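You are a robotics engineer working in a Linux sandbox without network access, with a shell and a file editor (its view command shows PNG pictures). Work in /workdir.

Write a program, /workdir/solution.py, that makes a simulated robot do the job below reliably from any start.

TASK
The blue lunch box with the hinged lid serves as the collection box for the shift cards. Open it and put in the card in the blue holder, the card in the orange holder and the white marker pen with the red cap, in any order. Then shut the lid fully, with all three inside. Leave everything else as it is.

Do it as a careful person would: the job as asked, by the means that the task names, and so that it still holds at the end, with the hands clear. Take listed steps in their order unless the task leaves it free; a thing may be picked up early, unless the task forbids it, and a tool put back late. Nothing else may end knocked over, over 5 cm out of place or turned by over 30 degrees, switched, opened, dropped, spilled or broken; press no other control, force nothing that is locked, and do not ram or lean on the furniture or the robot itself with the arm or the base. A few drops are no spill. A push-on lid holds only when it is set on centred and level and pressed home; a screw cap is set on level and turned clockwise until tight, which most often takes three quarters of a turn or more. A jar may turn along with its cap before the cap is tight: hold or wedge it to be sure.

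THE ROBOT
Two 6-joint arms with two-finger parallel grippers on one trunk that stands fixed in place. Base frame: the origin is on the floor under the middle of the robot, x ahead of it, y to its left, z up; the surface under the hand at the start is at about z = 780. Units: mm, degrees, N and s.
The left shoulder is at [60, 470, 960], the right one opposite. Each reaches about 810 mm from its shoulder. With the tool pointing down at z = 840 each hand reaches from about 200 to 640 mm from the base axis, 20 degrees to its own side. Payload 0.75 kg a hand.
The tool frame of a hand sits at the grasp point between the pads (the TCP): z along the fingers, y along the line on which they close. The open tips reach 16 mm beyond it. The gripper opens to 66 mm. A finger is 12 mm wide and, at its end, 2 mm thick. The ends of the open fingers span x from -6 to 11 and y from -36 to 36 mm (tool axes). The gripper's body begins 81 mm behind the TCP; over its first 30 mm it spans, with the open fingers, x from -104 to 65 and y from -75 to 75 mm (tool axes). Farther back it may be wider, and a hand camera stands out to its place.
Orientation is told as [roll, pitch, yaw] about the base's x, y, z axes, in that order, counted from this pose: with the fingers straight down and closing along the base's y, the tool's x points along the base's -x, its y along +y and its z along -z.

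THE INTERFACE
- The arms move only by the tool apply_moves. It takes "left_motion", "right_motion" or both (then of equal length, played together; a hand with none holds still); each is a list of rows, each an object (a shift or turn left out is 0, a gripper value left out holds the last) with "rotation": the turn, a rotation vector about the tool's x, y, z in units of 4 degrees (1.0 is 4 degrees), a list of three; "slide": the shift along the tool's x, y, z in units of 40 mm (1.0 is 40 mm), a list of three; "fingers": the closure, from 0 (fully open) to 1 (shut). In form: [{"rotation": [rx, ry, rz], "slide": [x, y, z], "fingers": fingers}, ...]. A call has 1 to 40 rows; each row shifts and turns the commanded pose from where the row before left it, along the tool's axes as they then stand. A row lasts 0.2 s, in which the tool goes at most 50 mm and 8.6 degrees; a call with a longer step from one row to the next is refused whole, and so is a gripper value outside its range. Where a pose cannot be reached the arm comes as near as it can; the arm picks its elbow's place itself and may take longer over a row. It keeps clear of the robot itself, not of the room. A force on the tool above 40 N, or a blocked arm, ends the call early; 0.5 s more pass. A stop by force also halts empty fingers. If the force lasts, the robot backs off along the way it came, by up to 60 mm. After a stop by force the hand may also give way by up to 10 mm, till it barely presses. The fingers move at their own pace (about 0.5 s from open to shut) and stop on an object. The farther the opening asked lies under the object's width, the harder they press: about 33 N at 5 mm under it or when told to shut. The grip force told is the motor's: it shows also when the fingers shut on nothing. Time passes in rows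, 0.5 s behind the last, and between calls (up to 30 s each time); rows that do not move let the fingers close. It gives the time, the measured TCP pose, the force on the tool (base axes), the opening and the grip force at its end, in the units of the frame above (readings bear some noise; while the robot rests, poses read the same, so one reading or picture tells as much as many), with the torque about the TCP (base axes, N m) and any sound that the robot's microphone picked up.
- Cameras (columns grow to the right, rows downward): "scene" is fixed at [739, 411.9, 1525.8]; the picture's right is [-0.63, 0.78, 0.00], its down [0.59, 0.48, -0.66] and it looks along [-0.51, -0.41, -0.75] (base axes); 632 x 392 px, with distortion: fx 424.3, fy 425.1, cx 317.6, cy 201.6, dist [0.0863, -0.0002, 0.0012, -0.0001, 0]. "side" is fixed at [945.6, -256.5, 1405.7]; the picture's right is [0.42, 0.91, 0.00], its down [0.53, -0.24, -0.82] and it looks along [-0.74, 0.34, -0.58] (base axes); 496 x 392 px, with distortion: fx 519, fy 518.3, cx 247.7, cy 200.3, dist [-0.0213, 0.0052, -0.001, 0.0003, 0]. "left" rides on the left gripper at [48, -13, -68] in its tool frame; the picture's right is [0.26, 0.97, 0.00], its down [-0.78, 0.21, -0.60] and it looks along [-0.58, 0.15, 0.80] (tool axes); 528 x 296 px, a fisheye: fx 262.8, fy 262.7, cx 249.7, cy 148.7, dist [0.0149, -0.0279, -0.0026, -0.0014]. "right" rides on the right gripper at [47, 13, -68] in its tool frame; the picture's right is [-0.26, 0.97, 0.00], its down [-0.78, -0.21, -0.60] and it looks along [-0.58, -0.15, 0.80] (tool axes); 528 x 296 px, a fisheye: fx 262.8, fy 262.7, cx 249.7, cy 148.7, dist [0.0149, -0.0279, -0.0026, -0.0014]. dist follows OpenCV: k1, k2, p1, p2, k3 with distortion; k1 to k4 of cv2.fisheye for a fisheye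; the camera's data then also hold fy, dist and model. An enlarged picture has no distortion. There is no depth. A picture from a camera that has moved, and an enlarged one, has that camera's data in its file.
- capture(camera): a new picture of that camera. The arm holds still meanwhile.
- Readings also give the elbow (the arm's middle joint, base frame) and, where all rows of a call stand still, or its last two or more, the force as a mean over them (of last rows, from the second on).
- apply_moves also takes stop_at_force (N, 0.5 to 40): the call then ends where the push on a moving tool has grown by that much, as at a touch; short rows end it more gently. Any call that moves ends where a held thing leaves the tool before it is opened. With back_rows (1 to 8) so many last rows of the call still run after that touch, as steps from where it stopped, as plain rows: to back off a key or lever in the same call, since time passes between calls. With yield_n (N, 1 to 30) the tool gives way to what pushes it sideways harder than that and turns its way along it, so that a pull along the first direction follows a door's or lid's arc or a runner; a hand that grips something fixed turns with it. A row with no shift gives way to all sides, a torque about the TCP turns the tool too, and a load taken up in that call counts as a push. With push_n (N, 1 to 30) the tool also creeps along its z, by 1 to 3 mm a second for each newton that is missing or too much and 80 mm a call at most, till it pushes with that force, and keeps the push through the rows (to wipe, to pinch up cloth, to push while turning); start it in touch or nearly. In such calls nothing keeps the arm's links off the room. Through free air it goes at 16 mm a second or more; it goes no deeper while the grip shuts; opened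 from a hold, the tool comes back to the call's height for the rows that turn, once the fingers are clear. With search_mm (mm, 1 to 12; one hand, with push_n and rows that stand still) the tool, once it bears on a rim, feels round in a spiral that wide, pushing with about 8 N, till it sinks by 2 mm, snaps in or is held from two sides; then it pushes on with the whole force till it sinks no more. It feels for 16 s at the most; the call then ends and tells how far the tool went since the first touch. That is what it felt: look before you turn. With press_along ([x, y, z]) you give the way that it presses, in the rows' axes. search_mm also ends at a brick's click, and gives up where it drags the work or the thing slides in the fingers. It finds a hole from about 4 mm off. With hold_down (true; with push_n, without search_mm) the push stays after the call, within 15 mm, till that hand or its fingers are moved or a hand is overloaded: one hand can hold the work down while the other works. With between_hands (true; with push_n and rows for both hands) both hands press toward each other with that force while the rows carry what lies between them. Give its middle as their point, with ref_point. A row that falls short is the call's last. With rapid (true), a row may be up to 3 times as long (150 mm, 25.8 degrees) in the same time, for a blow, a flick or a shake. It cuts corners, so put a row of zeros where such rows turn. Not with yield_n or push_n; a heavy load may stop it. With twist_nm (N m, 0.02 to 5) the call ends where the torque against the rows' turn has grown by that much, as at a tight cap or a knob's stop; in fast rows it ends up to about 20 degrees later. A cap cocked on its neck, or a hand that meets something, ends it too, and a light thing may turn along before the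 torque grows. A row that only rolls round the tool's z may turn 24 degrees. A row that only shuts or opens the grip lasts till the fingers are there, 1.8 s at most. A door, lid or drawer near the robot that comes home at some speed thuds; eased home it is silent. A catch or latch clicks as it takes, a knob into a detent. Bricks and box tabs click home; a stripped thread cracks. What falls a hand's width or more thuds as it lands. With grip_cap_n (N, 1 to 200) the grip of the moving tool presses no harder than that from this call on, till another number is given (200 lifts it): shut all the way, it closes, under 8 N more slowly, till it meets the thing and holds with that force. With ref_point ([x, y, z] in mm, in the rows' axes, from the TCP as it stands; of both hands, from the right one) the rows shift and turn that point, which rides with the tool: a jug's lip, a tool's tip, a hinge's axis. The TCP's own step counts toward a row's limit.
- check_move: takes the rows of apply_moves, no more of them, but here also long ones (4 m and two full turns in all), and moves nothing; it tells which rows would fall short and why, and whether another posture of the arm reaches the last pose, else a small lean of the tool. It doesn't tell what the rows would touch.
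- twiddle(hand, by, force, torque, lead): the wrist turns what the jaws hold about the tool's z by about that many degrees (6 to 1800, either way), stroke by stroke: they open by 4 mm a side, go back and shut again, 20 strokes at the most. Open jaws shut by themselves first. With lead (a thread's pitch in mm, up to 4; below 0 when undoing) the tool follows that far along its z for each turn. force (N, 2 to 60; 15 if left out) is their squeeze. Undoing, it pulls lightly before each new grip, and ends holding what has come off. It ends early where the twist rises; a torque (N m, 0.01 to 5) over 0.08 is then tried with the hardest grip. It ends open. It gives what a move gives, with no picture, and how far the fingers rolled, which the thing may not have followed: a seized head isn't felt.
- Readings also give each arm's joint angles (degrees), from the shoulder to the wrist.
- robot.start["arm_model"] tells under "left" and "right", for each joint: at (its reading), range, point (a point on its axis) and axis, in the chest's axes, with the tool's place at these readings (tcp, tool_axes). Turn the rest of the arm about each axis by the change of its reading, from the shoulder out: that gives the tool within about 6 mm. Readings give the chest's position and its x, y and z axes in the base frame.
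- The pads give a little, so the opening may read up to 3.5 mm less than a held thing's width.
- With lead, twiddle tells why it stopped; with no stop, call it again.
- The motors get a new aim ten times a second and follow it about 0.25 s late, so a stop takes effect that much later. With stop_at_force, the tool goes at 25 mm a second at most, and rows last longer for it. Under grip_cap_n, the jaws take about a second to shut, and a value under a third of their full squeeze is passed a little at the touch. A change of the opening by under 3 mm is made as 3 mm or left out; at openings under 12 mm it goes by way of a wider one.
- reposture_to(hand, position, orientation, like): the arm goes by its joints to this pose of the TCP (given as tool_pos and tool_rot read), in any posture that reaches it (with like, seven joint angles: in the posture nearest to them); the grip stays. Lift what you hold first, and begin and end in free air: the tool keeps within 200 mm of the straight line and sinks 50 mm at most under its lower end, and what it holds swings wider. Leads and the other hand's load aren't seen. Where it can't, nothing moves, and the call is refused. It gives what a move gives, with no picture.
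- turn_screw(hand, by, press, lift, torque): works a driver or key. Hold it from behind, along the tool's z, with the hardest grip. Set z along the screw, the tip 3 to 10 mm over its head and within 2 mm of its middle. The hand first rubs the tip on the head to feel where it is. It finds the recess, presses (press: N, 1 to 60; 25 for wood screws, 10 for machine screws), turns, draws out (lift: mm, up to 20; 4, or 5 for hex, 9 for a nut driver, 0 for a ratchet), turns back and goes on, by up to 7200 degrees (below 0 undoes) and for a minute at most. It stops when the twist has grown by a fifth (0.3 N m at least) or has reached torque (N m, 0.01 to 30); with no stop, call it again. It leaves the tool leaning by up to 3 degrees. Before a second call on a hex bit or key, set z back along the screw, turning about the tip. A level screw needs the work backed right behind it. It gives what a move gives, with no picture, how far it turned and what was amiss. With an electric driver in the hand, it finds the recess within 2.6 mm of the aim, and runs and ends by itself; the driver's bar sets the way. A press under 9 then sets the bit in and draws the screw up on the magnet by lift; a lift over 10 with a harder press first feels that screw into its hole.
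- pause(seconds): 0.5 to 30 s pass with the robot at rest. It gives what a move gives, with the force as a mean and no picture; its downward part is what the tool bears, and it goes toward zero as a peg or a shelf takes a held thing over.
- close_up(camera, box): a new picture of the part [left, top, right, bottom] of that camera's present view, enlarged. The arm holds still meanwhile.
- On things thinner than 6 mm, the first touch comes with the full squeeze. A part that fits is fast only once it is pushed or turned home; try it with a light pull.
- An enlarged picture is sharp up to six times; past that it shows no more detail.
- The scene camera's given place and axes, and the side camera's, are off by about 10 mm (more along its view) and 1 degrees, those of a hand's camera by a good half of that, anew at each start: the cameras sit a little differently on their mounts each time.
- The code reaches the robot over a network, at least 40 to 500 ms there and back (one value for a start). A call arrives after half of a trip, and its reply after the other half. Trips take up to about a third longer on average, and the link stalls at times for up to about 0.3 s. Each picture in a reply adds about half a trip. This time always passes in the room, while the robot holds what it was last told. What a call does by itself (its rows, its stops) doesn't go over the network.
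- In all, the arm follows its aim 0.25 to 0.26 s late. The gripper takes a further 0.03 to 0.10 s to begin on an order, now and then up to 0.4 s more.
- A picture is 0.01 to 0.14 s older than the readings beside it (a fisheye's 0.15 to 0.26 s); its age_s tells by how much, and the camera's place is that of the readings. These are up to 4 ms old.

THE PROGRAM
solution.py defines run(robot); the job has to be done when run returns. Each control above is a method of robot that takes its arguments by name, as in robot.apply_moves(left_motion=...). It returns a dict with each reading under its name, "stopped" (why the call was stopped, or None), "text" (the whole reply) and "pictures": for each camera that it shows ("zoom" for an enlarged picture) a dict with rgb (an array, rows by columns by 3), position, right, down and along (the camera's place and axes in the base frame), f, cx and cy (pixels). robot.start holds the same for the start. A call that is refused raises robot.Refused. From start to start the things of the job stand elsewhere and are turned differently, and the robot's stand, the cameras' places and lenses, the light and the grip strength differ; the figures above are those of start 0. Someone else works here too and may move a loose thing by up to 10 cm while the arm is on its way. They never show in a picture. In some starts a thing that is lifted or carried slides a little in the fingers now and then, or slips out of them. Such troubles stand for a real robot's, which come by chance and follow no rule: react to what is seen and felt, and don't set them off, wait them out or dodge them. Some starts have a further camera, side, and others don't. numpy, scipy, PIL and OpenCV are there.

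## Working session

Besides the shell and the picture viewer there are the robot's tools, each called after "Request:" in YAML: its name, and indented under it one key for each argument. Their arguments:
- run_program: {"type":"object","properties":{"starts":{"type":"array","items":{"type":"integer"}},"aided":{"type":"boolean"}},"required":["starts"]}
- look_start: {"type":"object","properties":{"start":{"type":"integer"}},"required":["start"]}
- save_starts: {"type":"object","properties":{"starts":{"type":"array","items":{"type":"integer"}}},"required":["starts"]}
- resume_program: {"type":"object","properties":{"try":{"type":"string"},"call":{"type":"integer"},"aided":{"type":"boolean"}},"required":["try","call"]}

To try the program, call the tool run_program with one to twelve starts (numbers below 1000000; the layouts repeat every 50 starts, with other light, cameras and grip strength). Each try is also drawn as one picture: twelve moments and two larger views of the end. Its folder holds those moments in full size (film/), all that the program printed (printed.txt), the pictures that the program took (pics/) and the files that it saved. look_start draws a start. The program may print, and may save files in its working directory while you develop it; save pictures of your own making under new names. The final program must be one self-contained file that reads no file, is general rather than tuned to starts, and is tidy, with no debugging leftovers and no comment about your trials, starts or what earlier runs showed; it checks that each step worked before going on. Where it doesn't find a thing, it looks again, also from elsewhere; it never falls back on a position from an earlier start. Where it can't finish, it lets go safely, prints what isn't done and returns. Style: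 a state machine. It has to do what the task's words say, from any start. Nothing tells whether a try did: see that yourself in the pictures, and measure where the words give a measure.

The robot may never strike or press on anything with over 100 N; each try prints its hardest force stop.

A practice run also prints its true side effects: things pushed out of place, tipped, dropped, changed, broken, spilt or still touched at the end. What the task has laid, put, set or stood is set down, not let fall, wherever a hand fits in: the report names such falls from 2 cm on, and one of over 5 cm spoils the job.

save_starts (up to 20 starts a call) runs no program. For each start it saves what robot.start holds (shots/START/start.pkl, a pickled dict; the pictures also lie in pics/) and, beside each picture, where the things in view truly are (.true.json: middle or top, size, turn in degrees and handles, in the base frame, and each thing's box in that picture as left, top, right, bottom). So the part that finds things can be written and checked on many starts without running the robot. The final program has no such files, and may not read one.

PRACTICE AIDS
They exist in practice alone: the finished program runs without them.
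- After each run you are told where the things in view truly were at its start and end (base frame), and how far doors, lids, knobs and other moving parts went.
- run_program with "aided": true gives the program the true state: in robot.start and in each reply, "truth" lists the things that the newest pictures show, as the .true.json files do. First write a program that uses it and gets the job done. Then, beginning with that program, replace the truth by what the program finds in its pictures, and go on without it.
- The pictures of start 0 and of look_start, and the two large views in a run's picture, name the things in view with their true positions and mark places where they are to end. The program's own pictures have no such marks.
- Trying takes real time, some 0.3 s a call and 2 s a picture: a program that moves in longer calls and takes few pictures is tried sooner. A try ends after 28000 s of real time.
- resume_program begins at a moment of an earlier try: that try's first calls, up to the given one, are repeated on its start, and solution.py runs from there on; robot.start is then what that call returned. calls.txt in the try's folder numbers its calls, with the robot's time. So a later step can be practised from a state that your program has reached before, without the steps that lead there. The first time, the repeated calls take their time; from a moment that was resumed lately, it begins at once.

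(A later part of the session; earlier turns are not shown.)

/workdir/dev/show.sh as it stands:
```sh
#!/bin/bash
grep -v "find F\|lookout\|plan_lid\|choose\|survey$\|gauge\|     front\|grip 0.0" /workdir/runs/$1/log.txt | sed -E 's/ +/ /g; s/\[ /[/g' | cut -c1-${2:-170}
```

Request:
run_program:
  starts: [150,155,157,160,161,162,163,164,165,166,167,168]
  aided: true

```text
start 150: the program ran to its end; ended at 518 s after 195 calls; force stops 0; side effects: none; picture: runs/035_start150/film.png
truly, at the start (base frame, mm): second lunch box lid middle [524.0, 66.0, 847.0], turned to -0.0 degrees (shut 0.0, open 105.0); shift card holder middle [343.0, 211.0, 783.0], turned -168.0 degrees; shift card holder middle [367.0, -190.0, 783.0], turned -82.0 degrees; marker pen middle [287.0, -99.0, 789.0], turned -80.0 degrees; steel hob knob middle [349.0, -292.0, 792.0], turned 176.0 degrees; lunch box middle [527.0, 66.0, 801.0], turned -90.0 degrees; steel hob knob middle [401.0, -291.0, 792.0], turned -180.0 degrees; steel hob knob middle [448.0, -292.0, 792.0], turned -177.0 degrees; height gauge set key middle [650.0, -181.0, 977.0], slid to -0.0 (shut 0.0, open 5.0); height gauge plunger middle [650.0, -210.0, 1004.0], slid to -0.0 (shut 0.0, open 60.0); 20 mm gauge block middle [515.0, -250.0, 790.0], turned -176.0 degrees; drilled valve casting middle [607.0, -79.0, 792.0], turned 180.0 degrees
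truly, at the end (base frame, mm): second lunch box lid middle [532.0, 61.0, 847.0], turned to -0.0 degrees (shut 0.0, open 105.0); shift card holder middle [526.0, 87.0, 787.0], turned -179.0 degrees; lunch box top [535.0, 62.0, 784.0], turned -88.0 degrees; shift card holder middle [536.0, 85.0, 793.0], turned -29.0 degrees; marker pen middle [520.0, 59.0, 803.0], turned -76.0 degrees; steel hob knob middle [349.0, -292.0, 792.0], turned 176.0 degrees; steel hob knob middle [401.0, -291.0, 792.0], turned -180.0 degrees; steel hob knob middle [448.0, -292.0, 792.0], turned -177.0 degrees; 20 mm gauge block middle [515.0, -250.0, 790.0], turned -176.0 degrees
truly, parts that move: second lunch box lid turns from 0 (shut) to 105 (open) degrees: -0 at the start, -0 to 105 on the way, -0 at the end; height gauge set key slides from 0 (shut) to 5 (open) mm: -0 at the start, -0 to -0 on the way, -0 at the end; height gauge plunger slides from 0 (shut) to 60 (open) mm: -0 at the start, -0 to -0 on the way, -0 at the end; main bench right drawer slides from 0 (shut) to 320 (open) mm: 0 at the start, 0 to 0 on the way, 0 at the end
Setback in pick: the blue card is not in the fingers
Done: both cards and the pen are in the shut box.
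{'pick': 5, 'set_down': 1, 'open_lid': 1, 'aim': 4, 'recover': 1, 'stow': 3, 'shut_lid': 1} {'blue card': 0} 485s

start 155: the program ran to its end; ended at 430 s after 168 calls; force stops 0; side effects: none; picture: runs/035_start155/film.png
truly, at the start (base frame, mm): second lunch box lid middle [363.0, 5.0, 847.0], turned to -0.0 degrees (shut 0.0, open 105.0); shift card holder middle [425.0, 184.0, 783.0], turned 107.0 degrees; shift card holder middle [339.0, -174.0, 783.0], turned -123.0 degrees; marker pen middle [247.0, -39.0, 789.0], turned -86.0 degrees; lunch box middle [360.0, 5.0, 801.0], turned 82.0 degrees; steel hob knob middle [299.0, -292.0, 792.0], turned 176.0 degrees; height gauge set key middle [600.0, -181.0, 977.0], slid to -0.0 (shut 0.0, open 5.0); height gauge plunger middle [600.0, -210.0, 1004.0], slid to -0.0 (shut 0.0, open 60.0); steel hob knob middle [351.0, -291.0, 792.0], turned -180.0 degrees; drilled valve casting middle [499.0, -38.0, 792.0], turned -180.0 degrees; steel hob knob middle [398.0, -292.0, 792.0], turned -177.0 degrees; 20 mm gauge block middle [465.0, -250.0, 790.0], turned -176.0 degrees; drilled valve casting middle [574.0, -39.0, 792.0], turned -180.0 degrees
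truly, at the end (base frame, mm): second lunch box lid middle [351.0, 7.0, 847.0], turned to -0.0 degrees (shut 0.0, open 105.0); shift card holder middle [342.0, 20.0, 787.0], turned 171.0 degrees; lunch box top [349.0, 7.0, 784.0], turned 82.0 degrees; shift card holder middle [331.0, -14.0, 793.0], turned 170.0 degrees; marker pen middle [362.0, 2.0, 803.0], turned -99.0 degrees; steel hob knob middle [299.0, -292.0, 792.0], turned 176.0 degrees; steel hob knob middle [351.0, -291.0, 792.0], turned -180.0 degrees; steel hob knob middle [398.0, -292.0, 792.0], turned -177.0 degrees; 20 mm gauge block middle [465.0, -250.0, 790.0], turned -176.0 degrees; lunch box middle [349.0, 7.0, 801.0], turned 82.0 degrees; cotton rag middle [438.0, -452.0, 781.0], its own corners [[571.0, -363.0, 781.0], [315.0, -359.0, 782.0], [307.0, -531.0, 781.0], [564.0, -536.0, 781.0]], 100% lying open; height gauge plunger middle [600.0, -210.0, 1004.0], slid to -0.0 (shut 0.0, open 60.0); height gauge set key middle [600.0, -181.0, 977.0], slid to -0.0 (shut 0.0, open 5.0)
truly, parts that move: second lunch box lid turns from 0 (shut) to 105 (open) degrees: -0 at the start, -0 to 105 on the way, -0 at the end; height gauge set key slides from 0 (shut) to 5 (open) mm: -0 at the start, -0 to -0 on the way, -0 at the end; height gauge plunger slides from 0 (shut) to 60 (open) mm: -0 at the start, -0 to -0 on the way, -0 at the end; main bench right drawer slides from 0 (shut) to 320 (open) mm: 0 at the start, 0 to 0 on the way, 0 at the end
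Setback in set_down: the left arm stopped: stopped in row 37 (left hand): the held thing left the tool; the commanded pose is now the measured one
Done: both cards and the pen are in the shut box.
{'pick': 4, 'set_down': 1, 'recover': 1, 'open_lid': 1, 'aim': 3, 'stow': 3, 'shut_lid': 1} {'pen': 0} 468s

start 157: the program ran to its end; ended at 448 s after 164 calls; force stops 0; side effects: none; picture: runs/035_start157/film.png
truly, at the start (base frame, mm): second lunch box lid middle [392.0, 10.0, 847.0], turned to -0.0 degrees (shut 0.0, open 105.0); shift card holder middle [251.0, 148.0, 783.0], turned -21.0 degrees; shift card holder middle [388.0, -174.0, 783.0], turned -36.0 degrees; marker pen middle [274.0, -65.0, 789.0], turned -70.0 degrees; lunch box middle [395.0, 10.0, 801.0], turned -90.0 degrees; steel hob knob middle [299.0, -292.0, 792.0], turned 176.0 degrees; steel hob knob middle [351.0, -291.0, 792.0], turned -180.0 degrees; height gauge set key middle [600.0, -181.0, 977.0], slid to -0.0 (shut 0.0, open 5.0); height gauge plunger middle [600.0, -210.0, 1004.0], slid to -0.0 (shut 0.0, open 60.0); steel hob knob middle [398.0, -292.0, 792.0], turned -177.0 degrees; 20 mm gauge block middle [465.0, -250.0, 790.0], turned -176.0 degrees; drilled valve casting middle [512.0, -38.0, 792.0], turned 180.0 degrees; drilled valve casting middle [587.0, -39.0, 792.0], turned 180.0 degrees
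truly, at the end (base frame, mm): second lunch box lid middle [400.0, 12.0, 847.0], turned to -0.0 degrees (shut 0.0, open 105.0); shift card holder middle [401.0, 43.0, 787.0], turned -5.0 degrees; shift card holder middle [402.0, -34.0, 787.0], turned -2.0 degrees; marker pen middle [383.0, 11.0, 799.0], turned -91.0 degrees; steel hob knob middle [299.0, -292.0, 792.0], turned 176.0 degrees; steel hob knob middle [351.0, -291.0, 792.0], turned -180.0 degrees; steel hob knob middle [398.0, -292.0, 792.0], turned -177.0 degrees; 20 mm gauge block middle [465.0, -250.0, 790.0], turned -176.0 degrees; cotton rag middle [437.0, -452.0, 781.0], its own corners [[571.0, -364.0, 781.0], [314.0, -359.0, 782.0], [307.0, -531.0, 781.0], [563.0, -536.0, 781.0]], 100% lying open; lunch box middle [402.0, 12.0, 801.0], turned -91.0 degrees; height gauge plunger middle [600.0, -210.0, 1004.0], slid to -0.0 (shut 0.0, open 60.0)
truly, parts that move: second lunch box lid turns from 0 (shut) to 105 (open) degrees: -0 at the start, -0 to 105 on the way, -0 at the end; height gauge set key slides from 0 (shut) to 5 (open) mm: -0 at the start, -0 to -0 on the way, -0 at the end; height gauge plunger slides from 0 (shut) to 60 (open) mm: -0 at the start, -0 to -0 on the way, -0 at the end; main bench right drawer slides from 0 (shut) to 320 (open) mm: 0 at the start, 0 to 0 on the way, 0 at the end
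Setback in find_box: the hand camera does not show the box
Setback in open_lid: the box is not where it was
Done: both cards and the pen are in the shut box.
{'recover': 2, 'open_lid': 2, 'aim': 3, 'pick': 3, 'stow': 3, 'shut_lid': 1} {} 433s

start 160: the program ran to its end; ended at 477 s after 166 calls; force stops 0; side effects: none; picture: runs/035_start160/film.png
truly, at the start (base frame, mm): second lunch box lid middle [470.0, 51.0, 847.0], turned to -0.0 degrees (shut 0.0, open 105.0); shift card holder middle [382.0, 229.0, 783.0], turned 37.0 degrees; shift card holder middle [338.0, -152.0, 783.0], turned 31.0 degrees; marker pen middle [300.0, 126.0, 789.0], turned 1.0 degrees; steel hob knob middle [299.0, -242.0, 792.0], turned 176.0 degrees; steel hob knob middle [351.0, -241.0, 792.0], turned -180.0 degrees; height gauge set key middle [600.0, -131.0, 977.0], slid to -0.0 (shut 0.0, open 5.0); height gauge plunger middle [600.0, -160.0, 1004.0], slid to -0.0 (shut 0.0, open 60.0); steel hob knob middle [398.0, -242.0, 792.0], turned -177.0 degrees; lunch box middle [473.0, 51.0, 801.0], turned -87.0 degrees; 20 mm gauge block middle [465.0, -200.0, 790.0], turned -176.0 degrees; drilled valve casting middle [605.0, 12.0, 792.0], turned 180.0 degrees
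truly, at the end (base frame, mm): second lunch box lid middle [477.0, 55.0, 847.0], turned to -0.0 degrees (shut 0.0, open 105.0); shift card holder middle [467.0, 76.0, 787.0], turned 4.0 degrees; lunch box top [479.0, 55.0, 784.0], turned -86.0 degrees; shift card holder middle [477.0, 38.0, 793.0], turned 154.0 degrees; marker pen middle [463.0, 60.0, 804.0], turned 95.0 degrees; steel hob knob middle [299.0, -242.0, 792.0], turned 176.0 degrees; steel hob knob middle [351.0, -241.0, 792.0], turned -180.0 degrees; steel hob knob middle [398.0, -242.0, 792.0], turned -177.0 degrees; 20 mm gauge block middle [465.0, -200.0, 790.0], turned -176.0 degrees; cotton rag middle [437.0, -402.0, 781.0], its own corners [[571.0, -314.0, 781.0], [314.0, -309.0, 782.0], [307.0, -481.0, 781.0], [563.0, -486.0, 781.0]], 100% lying open
truly, parts that move: second lunch box lid turns from 0 (shut) to 105 (open) degrees: -0 at the start, -0 to 105 on the way, -0 at the end; height gauge set key slides from 0 (shut) to 5 (open) mm: -0 at the start, -0 to -0 on the way, -0 at the end; height gauge plunger slides from 0 (shut) to 60 (open) mm: -0 at the start, -0 to -0 on the way, -0 at the end; main bench right drawer slides from 0 (shut) to 320 (open) mm: 0 at the start, 0 to 0 on the way, 0 at the end
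Done: both cards and the pen are in the shut box.
{'pick': 4, 'set_down': 1, 'open_lid': 1, 'aim': 3, 'stow': 3, 'shut_lid': 1} {} 440s

start 161: the program ran to its end; ended at 484 s after 186 calls; force stops 0; side effects: none; picture: runs/035_start161/film.png
truly, at the start (base frame, mm): second lunch box lid middle [447.0, 1.0, 847.0], turned to -0.0 degrees (shut 0.0, open 105.0); shift card holder middle [519.0, 195.0, 783.0], turned -168.0 degrees; shift card holder middle [293.0, -194.0, 783.0], turned 178.0 degrees; marker pen middle [251.0, 16.0, 789.0], turned 101.0 degrees; height gauge set key middle [600.0, -231.0, 977.0], slid to -0.0 (shut 0.0, open 5.0); height gauge plunger middle [600.0, -260.0, 1004.0], slid to -0.0 (shut 0.0, open 60.0); steel hob knob middle [299.0, -342.0, 792.0], turned 176.0 degrees; steel hob knob middle [351.0, -341.0, 792.0], turned -180.0 degrees; lunch box middle [447.0, 4.0, 801.0], turned -8.0 degrees; steel hob knob middle [398.0, -342.0, 792.0], turned -177.0 degrees; 20 mm gauge block middle [465.0, -300.0, 790.0], turned -176.0 degrees; drilled valve casting middle [557.0, -128.0, 792.0], turned -180.0 degrees; drilled valve casting middle [632.0, -129.0, 792.0], turned -180.0 degrees
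truly, at the end (base frame, mm): second lunch box lid middle [448.0, 9.0, 847.0], turned to -0.0 degrees (shut 0.0, open 105.0); shift card holder middle [403.0, 17.0, 787.0], turned 173.0 degrees; lunch box top [449.0, 12.0, 784.0], turned -8.0 degrees; shift card holder middle [432.0, 12.0, 793.0], turned 83.0 degrees; marker pen middle [429.0, 14.0, 805.0], turned 37.0 degrees; steel hob knob middle [299.0, -342.0, 792.0], turned 176.0 degrees; steel hob knob middle [351.0, -341.0, 792.0], turned -180.0 degrees; steel hob knob middle [398.0, -342.0, 792.0], turned -177.0 degrees; 20 mm gauge block middle [465.0, -300.0, 790.0], turned -176.0 degrees; height gauge plunger middle [600.0, -260.0, 1004.0], slid to -0.0 (shut 0.0, open 60.0); height gauge set key middle [600.0, -231.0, 977.0], slid to -0.0 (shut 0.0, open 5.0)
truly, parts that move: second lunch box lid turns from 0 (shut) to 105 (open) degrees: -0 at the start, -0 to 105 on the way, -0 at the end; height gauge set key slides from 0 (shut) to 5 (open) mm: -0 at the start, -0 to -0 on the way, -0 at the end; height gauge plunger slides from 0 (shut) to 60 (open) mm: -0 at the start, -0 to -0 on the way, -0 at the end; main bench right drawer slides from 0 (shut) to 320 (open) mm: 0 at the start, 0 to 0 on the way, 0 at the end
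Setback in pick: the blue card is not where it was
Done: both cards and the pen are in the shut box.
{'pick': 5, 'recover': 1, 'set_down': 1, 'open_lid': 1, 'aim': 3, 'stow': 3, 'shut_lid': 1} {} 469s

start 162: the program ran to its end; ended at 518 s after 199 calls; force stops 0; side effects: none; picture: runs/035_start162/film.png
truly, at the start (base frame, mm): second lunch box lid middle [534.0, 163.0, 847.0], turned to -0.0 degrees (shut 0.0, open 105.0); shift card holder middle [408.0, 307.0, 783.0], turned 73.0 degrees; shift card holder middle [391.0, -103.0, 783.0], turned -111.0 degrees; marker pen middle [364.0, 160.0, 789.0], turned 96.0 degrees; steel hob knob middle [349.0, -242.0, 792.0], turned 176.0 degrees; steel hob knob middle [401.0, -241.0, 792.0], turned -180.0 degrees; steel hob knob middle [448.0, -242.0, 792.0], turned -177.0 degrees; height gauge set key middle [650.0, -131.0, 977.0], slid to -0.0 (shut 0.0, open 5.0); height gauge plunger middle [650.0, -160.0, 1004.0], slid to -0.0 (shut 0.0, open 60.0); lunch box middle [534.0, 166.0, 801.0], turned -3.0 degrees; 20 mm gauge block middle [515.0, -200.0, 790.0], turned -176.0 degrees
truly, at the end (base frame, mm): second lunch box lid middle [533.0, 173.0, 847.0], turned to -0.0 degrees (shut 0.0, open 105.0); shift card holder middle [532.0, 169.0, 787.0], turned 85.0 degrees; shift card holder middle [511.0, 181.0, 793.0], turned -81.0 degrees; marker pen middle [516.0, 178.0, 805.0], turned 40.0 degrees; steel hob knob middle [349.0, -242.0, 792.0], turned 176.0 degrees; steel hob knob middle [401.0, -241.0, 792.0], turned -180.0 degrees; steel hob knob middle [448.0, -242.0, 792.0], turned -177.0 degrees
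truly, parts that move: second lunch box lid turns from 0 (shut) to 105 (open) degrees: -0 at the start, -0 to 105 on the way, -0 at the end; height gauge set key slides from 0 (shut) to 5 (open) mm: -0 at the start, -0 to -0 on the way, -0 at the end; height gauge plunger slides from 0 (shut) to 60 (open) mm: -0 at the start, -0 to -0 on the way, -0 at the end; main bench right drawer slides from 0 (shut) to 320 (open) mm: 0 at the start, 0 to 0 on the way, 0 at the end
Done: both cards and the pen are in the shut box.
{'pick': 5, 'set_down': 2, 'open_lid': 1, 'aim': 3, 'stow': 3, 'shut_lid': 1} {} 508s

start 163: the program ran to its end; ended at 469 s after 182 calls; force stops 0; side effects: none; picture: runs/035_start163/film.png
truly, at the start (base frame, mm): second lunch box lid middle [453.0, -27.0, 847.0], turned to -0.0 degrees (shut 0.0, open 105.0); shift card holder middle [412.0, 196.0, 783.0], turned 123.0 degrees; shift card holder middle [392.0, -192.0, 783.0], turned -1.0 degrees; marker pen middle [248.0, -8.0, 789.0], turned -142.0 degrees; height gauge plunger middle [600.0, -210.0, 1004.0], slid to -0.0 (shut 0.0, open 60.0); steel hob knob middle [299.0, -292.0, 792.0], turned 176.0 degrees; steel hob knob middle [351.0, -291.0, 792.0], turned -180.0 degrees; height gauge set key middle [600.0, -181.0, 977.0], slid to -0.0 (shut 0.0, open 5.0); steel hob knob middle [398.0, -292.0, 792.0], turned -177.0 degrees; 20 mm gauge block middle [465.0, -250.0, 790.0], turned -176.0 degrees; lunch box middle [456.0, -27.0, 801.0], turned -96.0 degrees; cotton rag middle [437.0, -452.0, 781.0], its own corners [[571.0, -364.0, 781.0], [314.0, -359.0, 782.0], [307.0, -531.0, 781.0], [563.0, -536.0, 781.0]], 100% lying open
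truly, at the end (base frame, mm): second lunch box lid middle [458.0, -27.0, 847.0], turned to -0.0 degrees (shut 0.0, open 105.0); shift card holder middle [461.0, -6.0, 787.0], turned 144.0 degrees; lunch box top [460.0, -27.0, 784.0], turned -95.0 degrees; shift card holder middle [450.0, -50.0, 792.0], turned -7.0 degrees; marker pen middle [452.0, -28.0, 805.0], turned 85.0 degrees; steel hob knob middle [299.0, -292.0, 792.0], turned 176.0 degrees; steel hob knob middle [351.0, -291.0, 792.0], turned -180.0 degrees; steel hob knob middle [398.0, -292.0, 792.0], turned -177.0 degrees; 20 mm gauge block middle [465.0, -250.0, 790.0], turned -176.0 degrees; cotton rag middle [437.0, -452.0, 781.0], its own corners [[571.0, -364.0, 781.0], [314.0, -359.0, 782.0], [307.0, -531.0, 781.0], [563.0, -536.0, 781.0]], 100% lying open; height gauge plunger middle [600.0, -210.0, 1004.0], slid to -0.0 (shut 0.0, open 60.0); height gauge set key middle [600.0, -181.0, 977.0], slid to -0.0 (shut 0.0, open 5.0)
truly, parts that move: second lunch box lid turns from 0 (shut) to 105 (open) degrees: -0 at the start, -0 to 105 on the way, -0 at the end; height gauge plunger slides from 0 (shut) to 60 (open) mm: -0 at the start, -0 to -0 on the way, -0 at the end; height gauge set key slides from 0 (shut) to 5 (open) mm: -0 at the start, -0 to -0 on the way, -0 at the end; main bench right drawer slides from 0 (shut) to 320 (open) mm: 0 at the start, 0 to 0 on the way, 0 at the end
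Setback in pick: the blue card is not in the fingers
Setback in stow: the right arm stopped: stopped in row 30 (right hand): the held thing left the tool; the commanded pose is now the measured one
Done: both cards and the pen are in the shut box.
{'open_lid': 1, 'aim': 4, 'pick': 4, 'recover': 2, 'stow': 3, 'clear_rim': 1, 'shut_lid': 1} {'blue card': 0, 'orange card': 0} 432s

start 164: the program ran to its end; ended at 497 s after 169 calls; force stops 0; side effects: none; picture: runs/035_start164/film.png
truly, at the start (base frame, mm): second lunch box lid middle [474.0, 16.0, 847.0], turned to -0.0 degrees (shut 0.0, open 105.0); shift card holder middle [650.0, 153.0, 783.0], turned -63.0 degrees; shift card holder middle [460.0, -174.0, 783.0], turned 76.0 degrees; marker pen middle [320.0, -121.0, 789.0], turned -6.0 degrees; height gauge set key middle [600.0, -231.0, 977.0], slid to -0.0 (shut 0.0, open 5.0); height gauge plunger middle [600.0, -260.0, 1004.0], slid to -0.0 (shut 0.0, open 60.0); steel hob knob middle [299.0, -342.0, 792.0], turned 176.0 degrees; steel hob knob middle [351.0, -341.0, 792.0], turned -180.0 degrees; steel hob knob middle [398.0, -342.0, 792.0], turned -177.0 degrees; 20 mm gauge block middle [465.0, -300.0, 790.0], turned -176.0 degrees; lunch box middle [477.0, 16.0, 801.0], turned -87.0 degrees
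truly, at the end (base frame, mm): second lunch box lid middle [490.0, 8.0, 847.0], turned to -0.0 degrees (shut 0.0, open 105.0); shift card holder middle [503.0, 39.0, 787.0], turned 7.0 degrees; lunch box top [493.0, 9.0, 784.0], turned -84.0 degrees; shift card holder middle [500.0, -40.0, 787.0], turned 172.0 degrees; marker pen middle [477.0, -10.0, 799.0], turned -84.0 degrees; steel hob knob middle [299.0, -342.0, 792.0], turned 176.0 degrees; steel hob knob middle [351.0, -341.0, 792.0], turned -180.0 degrees; steel hob knob middle [398.0, -342.0, 792.0], turned -177.0 degrees; 20 mm gauge block middle [465.0, -300.0, 790.0], turned -176.0 degrees; height gauge plunger middle [600.0, -260.0, 1004.0], slid to -0.0 (shut 0.0, open 60.0); height gauge set key middle [600.0, -231.0, 977.0], slid to -0.0 (shut 0.0, open 5.0)
truly, parts that move: second lunch box lid turns from 0 (shut) to 105 (open) degrees: -0 at the start, -0 to 105 on the way, -0 at the end; height gauge set key slides from 0 (shut) to 5 (open) mm: -0 at the start, -0 to -0 on the way, -0 at the end; height gauge plunger slides from 0 (shut) to 60 (open) mm: -0 at the start, -0 to -0 on the way, -0 at the end; main bench right drawer slides from 0 (shut) to 320 (open) mm: 0 at the start, 0 to 0 on the way, 0 at the end
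Setback in pick: the orange card is not where it was
Done: both cards and the pen are in the shut box.
{'open_lid': 1, 'aim': 4, 'pick': 4, 'stow': 3, 'recover': 1, 'shut_lid': 1} {} 447s

start 165: the program ran to its end; ended at 393 s after 164 calls; force stops 0; side effects: none; picture: runs/035_start165/film.png
truly, at the start (base frame, mm): second lunch box lid middle [437.0, 99.0, 847.0], turned to -0.0 degrees (shut 0.0, open 105.0); shift card holder middle [550.0, 254.0, 783.0], turned -176.0 degrees; shift card holder middle [313.0, -70.0, 783.0], turned 167.0 degrees; marker pen middle [284.0, 210.0, 789.0], turned -156.0 degrees; height gauge set key middle [600.0, -131.0, 977.0], slid to -0.0 (shut 0.0, open 5.0); height gauge plunger middle [600.0, -160.0, 1004.0], slid to -0.0 (shut 0.0, open 60.0); steel hob knob middle [299.0, -242.0, 792.0], turned 176.0 degrees; lunch box middle [440.0, 99.0, 801.0], turned -90.0 degrees; steel hob knob middle [351.0, -241.0, 792.0], turned -180.0 degrees; steel hob knob middle [398.0, -242.0, 792.0], turned -177.0 degrees; 20 mm gauge block middle [465.0, -200.0, 790.0], turned -176.0 degrees; drilled valve casting middle [557.0, 51.0, 792.0], turned 180.0 degrees
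truly, at the end (base frame, mm): second lunch box lid middle [445.0, 99.0, 847.0], turned to -0.0 degrees (shut 0.0, open 105.0); shift card holder middle [446.0, 120.0, 787.0], turned 180.0 degrees; shift card holder middle [444.0, 78.0, 791.0], turned 165.0 degrees; marker pen middle [426.0, 94.0, 805.0], turned -91.0 degrees; steel hob knob middle [299.0, -242.0, 792.0], turned 176.0 degrees; steel hob knob middle [351.0, -241.0, 792.0], turned -180.0 degrees; steel hob knob middle [398.0, -242.0, 792.0], turned -177.0 degrees; 20 mm gauge block middle [465.0, -200.0, 790.0], turned -176.0 degrees; cotton rag middle [437.0, -402.0, 781.0], its own corners [[571.0, -314.0, 781.0], [314.0, -309.0, 782.0], [307.0, -481.0, 781.0], [563.0, -486.0, 781.0]], 100% lying open; lunch box middle [448.0, 99.0, 801.0], turned -90.0 degrees; height gauge plunger middle [600.0, -160.0, 1004.0], slid to -0.0 (shut 0.0, open 60.0)
truly, parts that move: second lunch box lid turns from 0 (shut) to 105 (open) degrees: -0 at the start, -0 to 105 on the way, -0 at the end; height gauge set key slides from 0 (shut) to 5 (open) mm: -0 at the start, -0 to -0 on the way, -0 at the end; height gauge plunger slides from 0 (shut) to 60 (open) mm: -0 at the start, -0 to -0 on the way, -0 at the end; main bench right drawer slides from 0 (shut) to 320 (open) mm: 0 at the start, 0 to 0 on the way, 0 at the end
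Done: both cards and the pen are in the shut box.
{'pick': 4, 'set_down': 1, 'open_lid': 1, 'aim': 3, 'stow': 3, 'shut_lid': 1} {} 408s

start 166: the program ran to its end; ended at 693 s after 248 calls; force stops 0; side effects: none; picture: runs/035_start166/film.png
truly, at the start (base frame, mm): second lunch box lid middle [525.0, -26.0, 847.0], turned to -0.0 degrees (shut 0.0, open 105.0); shift card holder middle [667.0, 203.0, 783.0], turned -175.0 degrees; shift card holder middle [340.0, -194.0, 783.0], turned -137.0 degrees; marker pen middle [276.0, 110.0, 789.0], turned 106.0 degrees; steel hob knob middle [299.0, -292.0, 792.0], turned 176.0 degrees; steel hob knob middle [351.0, -291.0, 792.0], turned -180.0 degrees; height gauge set key middle [600.0, -181.0, 977.0], slid to -0.0 (shut 0.0, open 5.0); height gauge plunger middle [600.0, -210.0, 1004.0], slid to -0.0 (shut 0.0, open 60.0); steel hob knob middle [398.0, -292.0, 792.0], turned -177.0 degrees; 20 mm gauge block middle [465.0, -250.0, 790.0], turned -176.0 degrees; lunch box middle [522.0, -26.0, 801.0], turned 92.0 degrees
truly, at the end (base frame, mm): second lunch box lid middle [518.0, -18.0, 847.0], turned to -0.0 degrees (shut 0.0, open 105.0); lunch box top [516.0, -18.0, 784.0], turned 95.0 degrees; shift card holder middle [520.0, -63.0, 792.0], turned -84.0 degrees; steel hob knob middle [299.0, -292.0, 792.0], turned 176.0 degrees; steel hob knob middle [351.0, -291.0, 792.0], turned -180.0 degrees; steel hob knob middle [398.0, -292.0, 792.0], turned -177.0 degrees; 20 mm gauge block middle [465.0, -250.0, 790.0], turned -176.0 degrees; cotton rag middle [437.0, -452.0, 781.0], its own corners [[571.0, -364.0, 781.0], [314.0, -359.0, 782.0], [307.0, -531.0, 781.0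], [563.0, -536.0, 781.0]], 100% lying open; height gauge plunger middle [600.0, -210.0, 1004.0], slid to -0.0 (shut 0.0, open 60.0)
truly, parts that move: second lunch box lid turns from 0 (shut) to 105 (open) degrees: -0 at the start, -0 to 105 on the way, -0 at the end; height gauge set key slides from 0 (shut) to 5 (open) mm: -0 at the start, -0 to -0 on the way, -0 at the end; height gauge plunger slides from 0 (shut) to 60 (open) mm: -0 at the start, -0 to -0 on the way, -0 at the end; main bench right drawer slides from 0 (shut) to 320 (open) mm: 0 at the start, 0 to 0 on the way, 0 at the end
Done: both cards and the pen are in the shut box.
{'pick': 5, 'set_down': 2, 'drag': 3, 'open_lid': 1, 'aim': 3, 'stow': 3, 'shut_lid': 1} {} 830s

start 167: the program ran to its end; ended at 559 s after 189 calls; force stops 0; side effects: shift card holder was let fall 4 cm into its place; picture: runs/035_start167/film.png
truly, at the start (base frame, mm): second lunch box lid middle [479.0, 124.0, 847.0], turned to -0.0 degrees (shut 0.0, open 105.0); shift card holder middle [476.0, 278.0, 783.0], turned 6.0 degrees; shift card holder middle [327.0, -178.0, 783.0], turned -81.0 degrees; marker pen middle [294.0, 71.0, 789.0], turned -151.0 degrees; lunch box middle [479.0, 127.0, 801.0], turned 2.0 degrees; height gauge set key middle [600.0, -181.0, 977.0], slid to -0.0 (shut 0.0, open 5.0); height gauge plunger middle [600.0, -210.0, 1004.0], slid to -0.0 (shut 0.0, open 60.0); steel hob knob middle [299.0, -292.0, 792.0], turned 176.0 degrees; steel hob knob middle [351.0, -291.0, 792.0], turned -180.0 degrees; drilled valve casting middle [557.0, 10.0, 792.0], turned 180.0 degrees; 20 mm gauge block middle [465.0, -250.0, 790.0], turned -176.0 degrees;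 steel hob knob middle [398.0, -292.0, 792.0], turned -177.0 degrees; main bench right drawer middle [520.0, 164.0, 666.0], slid to 0.0 (shut 0.0, open 320.0); drilled valve casting middle [632.0, 9.0, 792.0], turned 180.0 degrees
truly, at the end (base frame, mm): second lunch box lid middle [479.0, 134.0, 847.0], turned to -0.0 degrees (shut 0.0, open 105.0); shift card holder middle [455.0, 140.0, 787.0], turned -91.0 degrees; lunch box top [479.0, 137.0, 784.0], turned 0.0 degrees; shift card holder middle [445.0, 125.0, 793.0], turned -90.0 degrees; marker pen middle [458.0, 124.0, 805.0], turned 165.0 degrees; steel hob knob middle [299.0, -292.0, 792.0], turned 176.0 degrees; steel hob knob middle [351.0, -291.0, 792.0], turned -180.0 degrees; steel hob knob middle [398.0, -292.0, 792.0], turned -177.0 degrees; 20 mm gauge block middle [465.0, -250.0, 790.0], turned -176.0 degrees; lunch box middle [479.0, 137.0, 801.0], turned 0.0 degrees; cotton rag middle [437.0, -452.0, 781.0], its own corners [[571.0, -364.0, 781.0], [314.0, -359.0, 782.0], [307.0, -531.0, 781.0], [563.0, -536.0, 781.0]], 100% lying open; height gauge plunger middle [600.0, -210.0, 1004.0], slid to -0.0 (shut 0.0, open 60.0); height gauge set key middle [600.0, -181.0, 977.0], slid to -0.0 (shut 0.0, open 5.0)
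truly, parts that move: second lunch box lid turns from 0 (shut) to 105 (open) degrees: -0 at the start, -0 to 105 on the way, -0 at the end; height gauge set key slides from 0 (shut) to 5 (open) mm: -0 at the start, -0 to -0 on the way, -0 at the end; height gauge plunger slides from 0 (shut) to 60 (open) mm: -0 at the start, -0 to -0 on the way, -0 at the end; main bench right drawer slides from 0 (shut) to 320 (open) mm: 0 at the start, 0 to 0 on the way, 0 at the end
Setback in stow: the left arm stopped: stopped in row 19 (left hand): the held thing left the tool; the commanded pose is now the measured one
Done: both cards and the pen are in the shut box.
{'pick': 5, 'set_down': 2, 'open_lid': 1, 'aim': 3, 'stow': 3, 'recover': 1, 'clear_rim': 1, 'shut_lid': 1} {'orange card': 0} 557s

start 168: the program ran to its end; ended at 886 s after 347 calls; force stops 0; side effects: none; picture: runs/035_start168/film.png
truly, at the start (base frame, mm): second lunch box lid middle [452.0, 49.0, 847.0], turned to -0.0 degrees (shut 0.0, open 105.0); shift card holder middle [489.0, 262.0, 783.0], turned 17.0 degrees; shift card holder middle [362.0, -168.0, 783.0], turned -18.0 degrees; marker pen middle [320.0, -9.0, 789.0], turned -94.0 degrees; lunch box middle [449.0, 49.0, 801.0], turned 102.0 degrees; steel hob knob middle [399.0, -292.0, 792.0], turned 176.0 degrees; steel hob knob middle [451.0, -291.0, 792.0], turned -180.0 degrees; steel hob knob middle [498.0, -292.0, 792.0], turned -177.0 degrees; drilled valve casting middle [592.0, -38.0, 792.0], turned 180.0 degrees; 20 mm gauge block middle [565.0, -250.0, 790.0], turned -176.0 degrees; height gauge set key middle [700.0, -181.0, 977.0], slid to -0.0 (shut 0.0, open 5.0); height gauge plunger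 middle [700.0, -210.0, 1004.0], slid to -0.0 (shut 0.0, open 60.0)
truly, at the end (base frame, mm): second lunch box lid middle [452.0, 49.0, 847.0], turned to -0.0 degrees (shut 0.0, open 105.0); shift card holder middle [489.0, 262.0, 783.0], turned 17.0 degrees; shift card holder middle [362.0, -168.0, 783.0], turned -18.0 degrees; marker pen middle [308.0, -8.0, 788.0], turned -95.0 degrees; steel hob knob middle [399.0, -292.0, 792.0], turned 176.0 degrees; steel hob knob middle [451.0, -291.0, 792.0], turned -180.0 degrees; steel hob knob middle [498.0, -292.0, 792.0], turned -177.0 degrees; lunch box middle [449.0, 49.0, 801.0], turned 102.0 degrees
truly, parts that move: second lunch box lid turns from 0 (shut) to 105 (open) degrees: -0 at the start, -0 to -0 on the way, -0 at the end; height gauge set key slides from 0 (shut) to 5 (open) mm: -0 at the start, -0 to -0 on the way, -0 at the end; height gauge plunger slides from 0 (shut) to 60 (open) mm: -0 at the start, -0 to -0 on the way, -0 at the end; main bench right drawer slides from 0 (shut) to 320 (open) mm: 0 at the start, 0 to 0 on the way, 0 at the end
Setback in pick: the pen is not in the fingers
Setback in pick: the pen is not in the fingers
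Setback in pick: the pen is not in the fingers
Setback in pick: the pen is not in the fingers
Setback in pick: the pen is not in the fingers
Setback in pick: the pen is not in the fingers
Setback in pick: the pen is not in the fingers
Setback in pick: the pen is not in the fingers
Setback in pick: the pen is not in the fingers
Setback in pick: the pen is not in the fingers
Setback in pick: the pen is not in the fingers
Setback in pick: the pen is not in the fingers
Setback in pick: the pen is not in the fingers
Setback in pick: the pen is not in the fingers
Setback in pick: the pen is not in the fingers
Giving up: too many tries at recover.
Not done: the blue card is not in the box; the orange card is not in the box; the pen is not in the box.
{'pick': 15, 'recover': 15} {'pen': 0} 732s
```

```bash
cd /workdir; dev/show.sh 035_start168 170 | head -60; ls runs/035_start168/pics | head -30 | tr '\n' ' '; sed -n 14,32p runs/035_start168/calls.txt | cut -c1-260
```

```text
[0 0s] find_box
 find H shut 60 (sc 0.66 sup 0.97, ([449.7, 49.8, 14. ]), err, ([0.1, 0.9, 1.9]), x, ([-2.6, 1.6, -2.7]))
 = shut -0.0 box [449.5 46.1 11.6] [-0.1 -2.8 -0.5] home [449.5 46.1 11.6] front 0.71 {} []
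 = shut -0.0 box [449.5 46.2 11.7] [-0.1 -2.7 -0.4] home [449.5 46.1 11.6] front 0.71 {'b': [494.0, 259.0, 16.0], 'o': [364.0, -170.0, 162.0], 'p': [325.0, -9.0, 264.0]} 
[16 70s] pick pen left 1.1 [-15. 0. 10.] False
 find H pen 35 (sc 0.28 sup 0.72, ([314.4, 0.8, 262.4]), err, ([-5.6, 9.8, -3.6]), x, ([-0.6, 0.1, -0.5]))
 sight pen twist [2.6 1. 2.2] lift -3.1
 find H pen 35 (sc 0.24 sup 0.88, ([314.9, -10.2, 264.1]), err, ([-5.1, -1.2, -1.9]), x, ([-5.1, 0.6, 1.7]))
 sight pen twist [2.4 -4. 1.2] lift -1.5
 line left off [-0.7 0.4 -0.2] F [2.6, -4.5, 5.9] w 35.0
 line left off [1.2 1.2 -0.1] F [1.2, -5.3, 8.0] w 35.0
 line left off [1.3 -0.4 3.9] F [-5.4, 14.4, 10.3] w 35.1
 line left off [1.4 -0.5 2.2] F [-1.7, 2.7, 10.4] w 35.1
 touched: lift 8.6
 grip 0 33.8
 EXC Setback('the pen is not in the fingers')
[31 103s] recover
 line left off [2.2 -0.5 1.1] F [1.3, -0.5, -9.6] w 49.4
 = shut -0.0 box [449.6 46.2 11.6] [-0. -2.7 -0.5] home [449.5 46.1 11.6] front 0.71 {'b': [494.0, 259.0, 16.0], 'o': [364.0, -170.0, 162.0], 'p': [315.0, -11.0, 263.0]} 
[39 124s] pick pen left 1.1 [15. 0. -10.] False
 find H pen 35 (sc 0.48 sup 0.61, ([315.6, -1.6, 264.8]), err, ([7.6, 6.4, -0.2]), x, ([-0., 0., -2.]))
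 sight pen twist [2.3 -4. 1.2] lift 6.6
 find H pen 35 (sc 0.45 sup 0.62, ([310.7, -9.2, 265. ]), err, ([2.7, -1.2, -0. ]), x, ([-4.1, 0.2, -4. ]))
 sight pen twist [2.6 0.1 0.7] lift 2.6
 line left off [-0.8 -0.3 1.3] F [1.9, -4.5, 5.7] w 35.0
 line left off [0.4 -1.3 5.2] F [-9.6, 17.2, 7.5] w 34.8
 line left off [1. -2.2 2.1] F [5.1, -8.5, 9.8] w 34.8
 touched: lift 7.4
 grip 0 24.1
 EXC Setback('the pen is not in the fingers')
[52 146s] recover
 line left off [-0.7 0.4 1.7] F [-0.6, 0.4, -9.8] w 39.9
 = shut -0.0 box [449.5 46.2 11.6] [-0. -2.7 -0.4] home [449.5 46.1 11.6] front 0.71 {'b': [494.0, 259.0, 16.0], 'o': [364.0, -170.0, 162.0], 'p': [314.0, -11.0, 263.0]} 
[60 169s] pick pen left 1.1 [15. 0. -10.] False
 find H pen 35 (sc 0.51 sup 0.65, ([315.4, -9.4, 265.2]), err, ([7.4, -1.4, 0.2]), x, ([-0.9, 0.1, -3.8]))
 sight pen twist [2.6 1. 0.5] lift 3.6
 find H pen 35 (sc 0.51 sup 0.63, ([312.1, -10. , 265.1]), err, ([4.1, -2. , 0.1]), x, ([0.1, 0.2, -1.7]))
 sight pen twist [2.4 0.9 0.5] lift 2.0
 line left off [-0. 1.6 -0.3] F [1.0, -1.0, 8.9] w 35.0
 line left off [1.7 -0.2 4.5] F [-8.4, 17.6, 13.0] w 34.6
 line left off [1.8 -0.4 2.4] F [-7.8, 16.7, 4.2] w 35.0
 touched: lift 7.5
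 grip 0 25.5
 EXC Setback('the pen is not in the fingers')
[75 196s] recover
 line left off [-1.4 0.6 -0.3] F [0.7, -0.7, -8.9] w 40.9
 = shut -0.0 box [449.5 46.2 11.6] [-0. -2.7 -0.5] home [449.5 46.1 11.6] front 0.71 {'b': [494.0, 259.0, 16.0], 'o': [364.0, -170.0, 162.0], 'p': [314.0, -11.0, 264.0]} 
[83 218s] pick pen left 1.1 [15. 0. -10.] False
 find H pen 35 (sc 0.53 sup 0.65, ([315.3, -9.9, 265.1]), err, ([7.3, -1.9, 0.1]), x, ([-0.4, 0.1, -4.1]))
 sight pen twist [2.4 1.4 0.4] lift 3.4
 find H pen 35 (sc 0.51 sup 0.62, ([311.7, -10.2, 265.1]), err, ([3.7, -2.2, 0.1]), x, ([0.4, 0.2, -1.3]))
 sight pen twist [2.1 1. 0.4] lift 2.1
 line left off [-1.1 0.2 0.1] F [1.6, -3.7, 4.6] w 35.0
 line left off [0.3 -0.8 4.8] F [-11.9, 18.2, 7.6] w 34.6
 line left off [0.7 -1.1 2.1] F [-2.1, 3.0, 10.1] w 34.6
 touched: lift 7.3
 grip 0 25.1
 EXC Setback('the pen is not in the fingers')
[98 244s] recover
 line left off [0.8 -0.3 0.8] F [-0.5, 1.3, -9.5] w 40.9
000_left.json 000_left.png 000_right.json 000_right.png 000_scene.json 000_scene.png 000_side.json 000_side.png 007_scene.json 007_scene.png 008_side.json 008_side.png 009_zoom.json 009_zoom.png 010_zoom.json 010_zoom.png 015_left.json 015_left.png 019_scene.json 019_scene.png 020_side.json 020_side.png 024_left.json 024_left.png 028_left.json 028_left.png 049_scene.json 049_scene.png 050_side.json 050_side.png 14 42.4 s apply_moves
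15 42.7 s capture
16 43.2 s capture
17 67.0 s apply_moves
18 68.3 s pause
19 68.6 s capture
20 72.6 s apply_moves
21 73.9 s pause
22 74.2 s capture
23 75.9 s apply_moves
24 80.2 s apply_moves
25 81.5 s apply_moves
26 82.7 s apply_moves
27 85.1 s apply_moves
28 86.3 s apply_moves
29 87.5 s apply_moves
30 88.7 s apply_moves
31 94.5 s apply_moves
32 95.8 s pause
```

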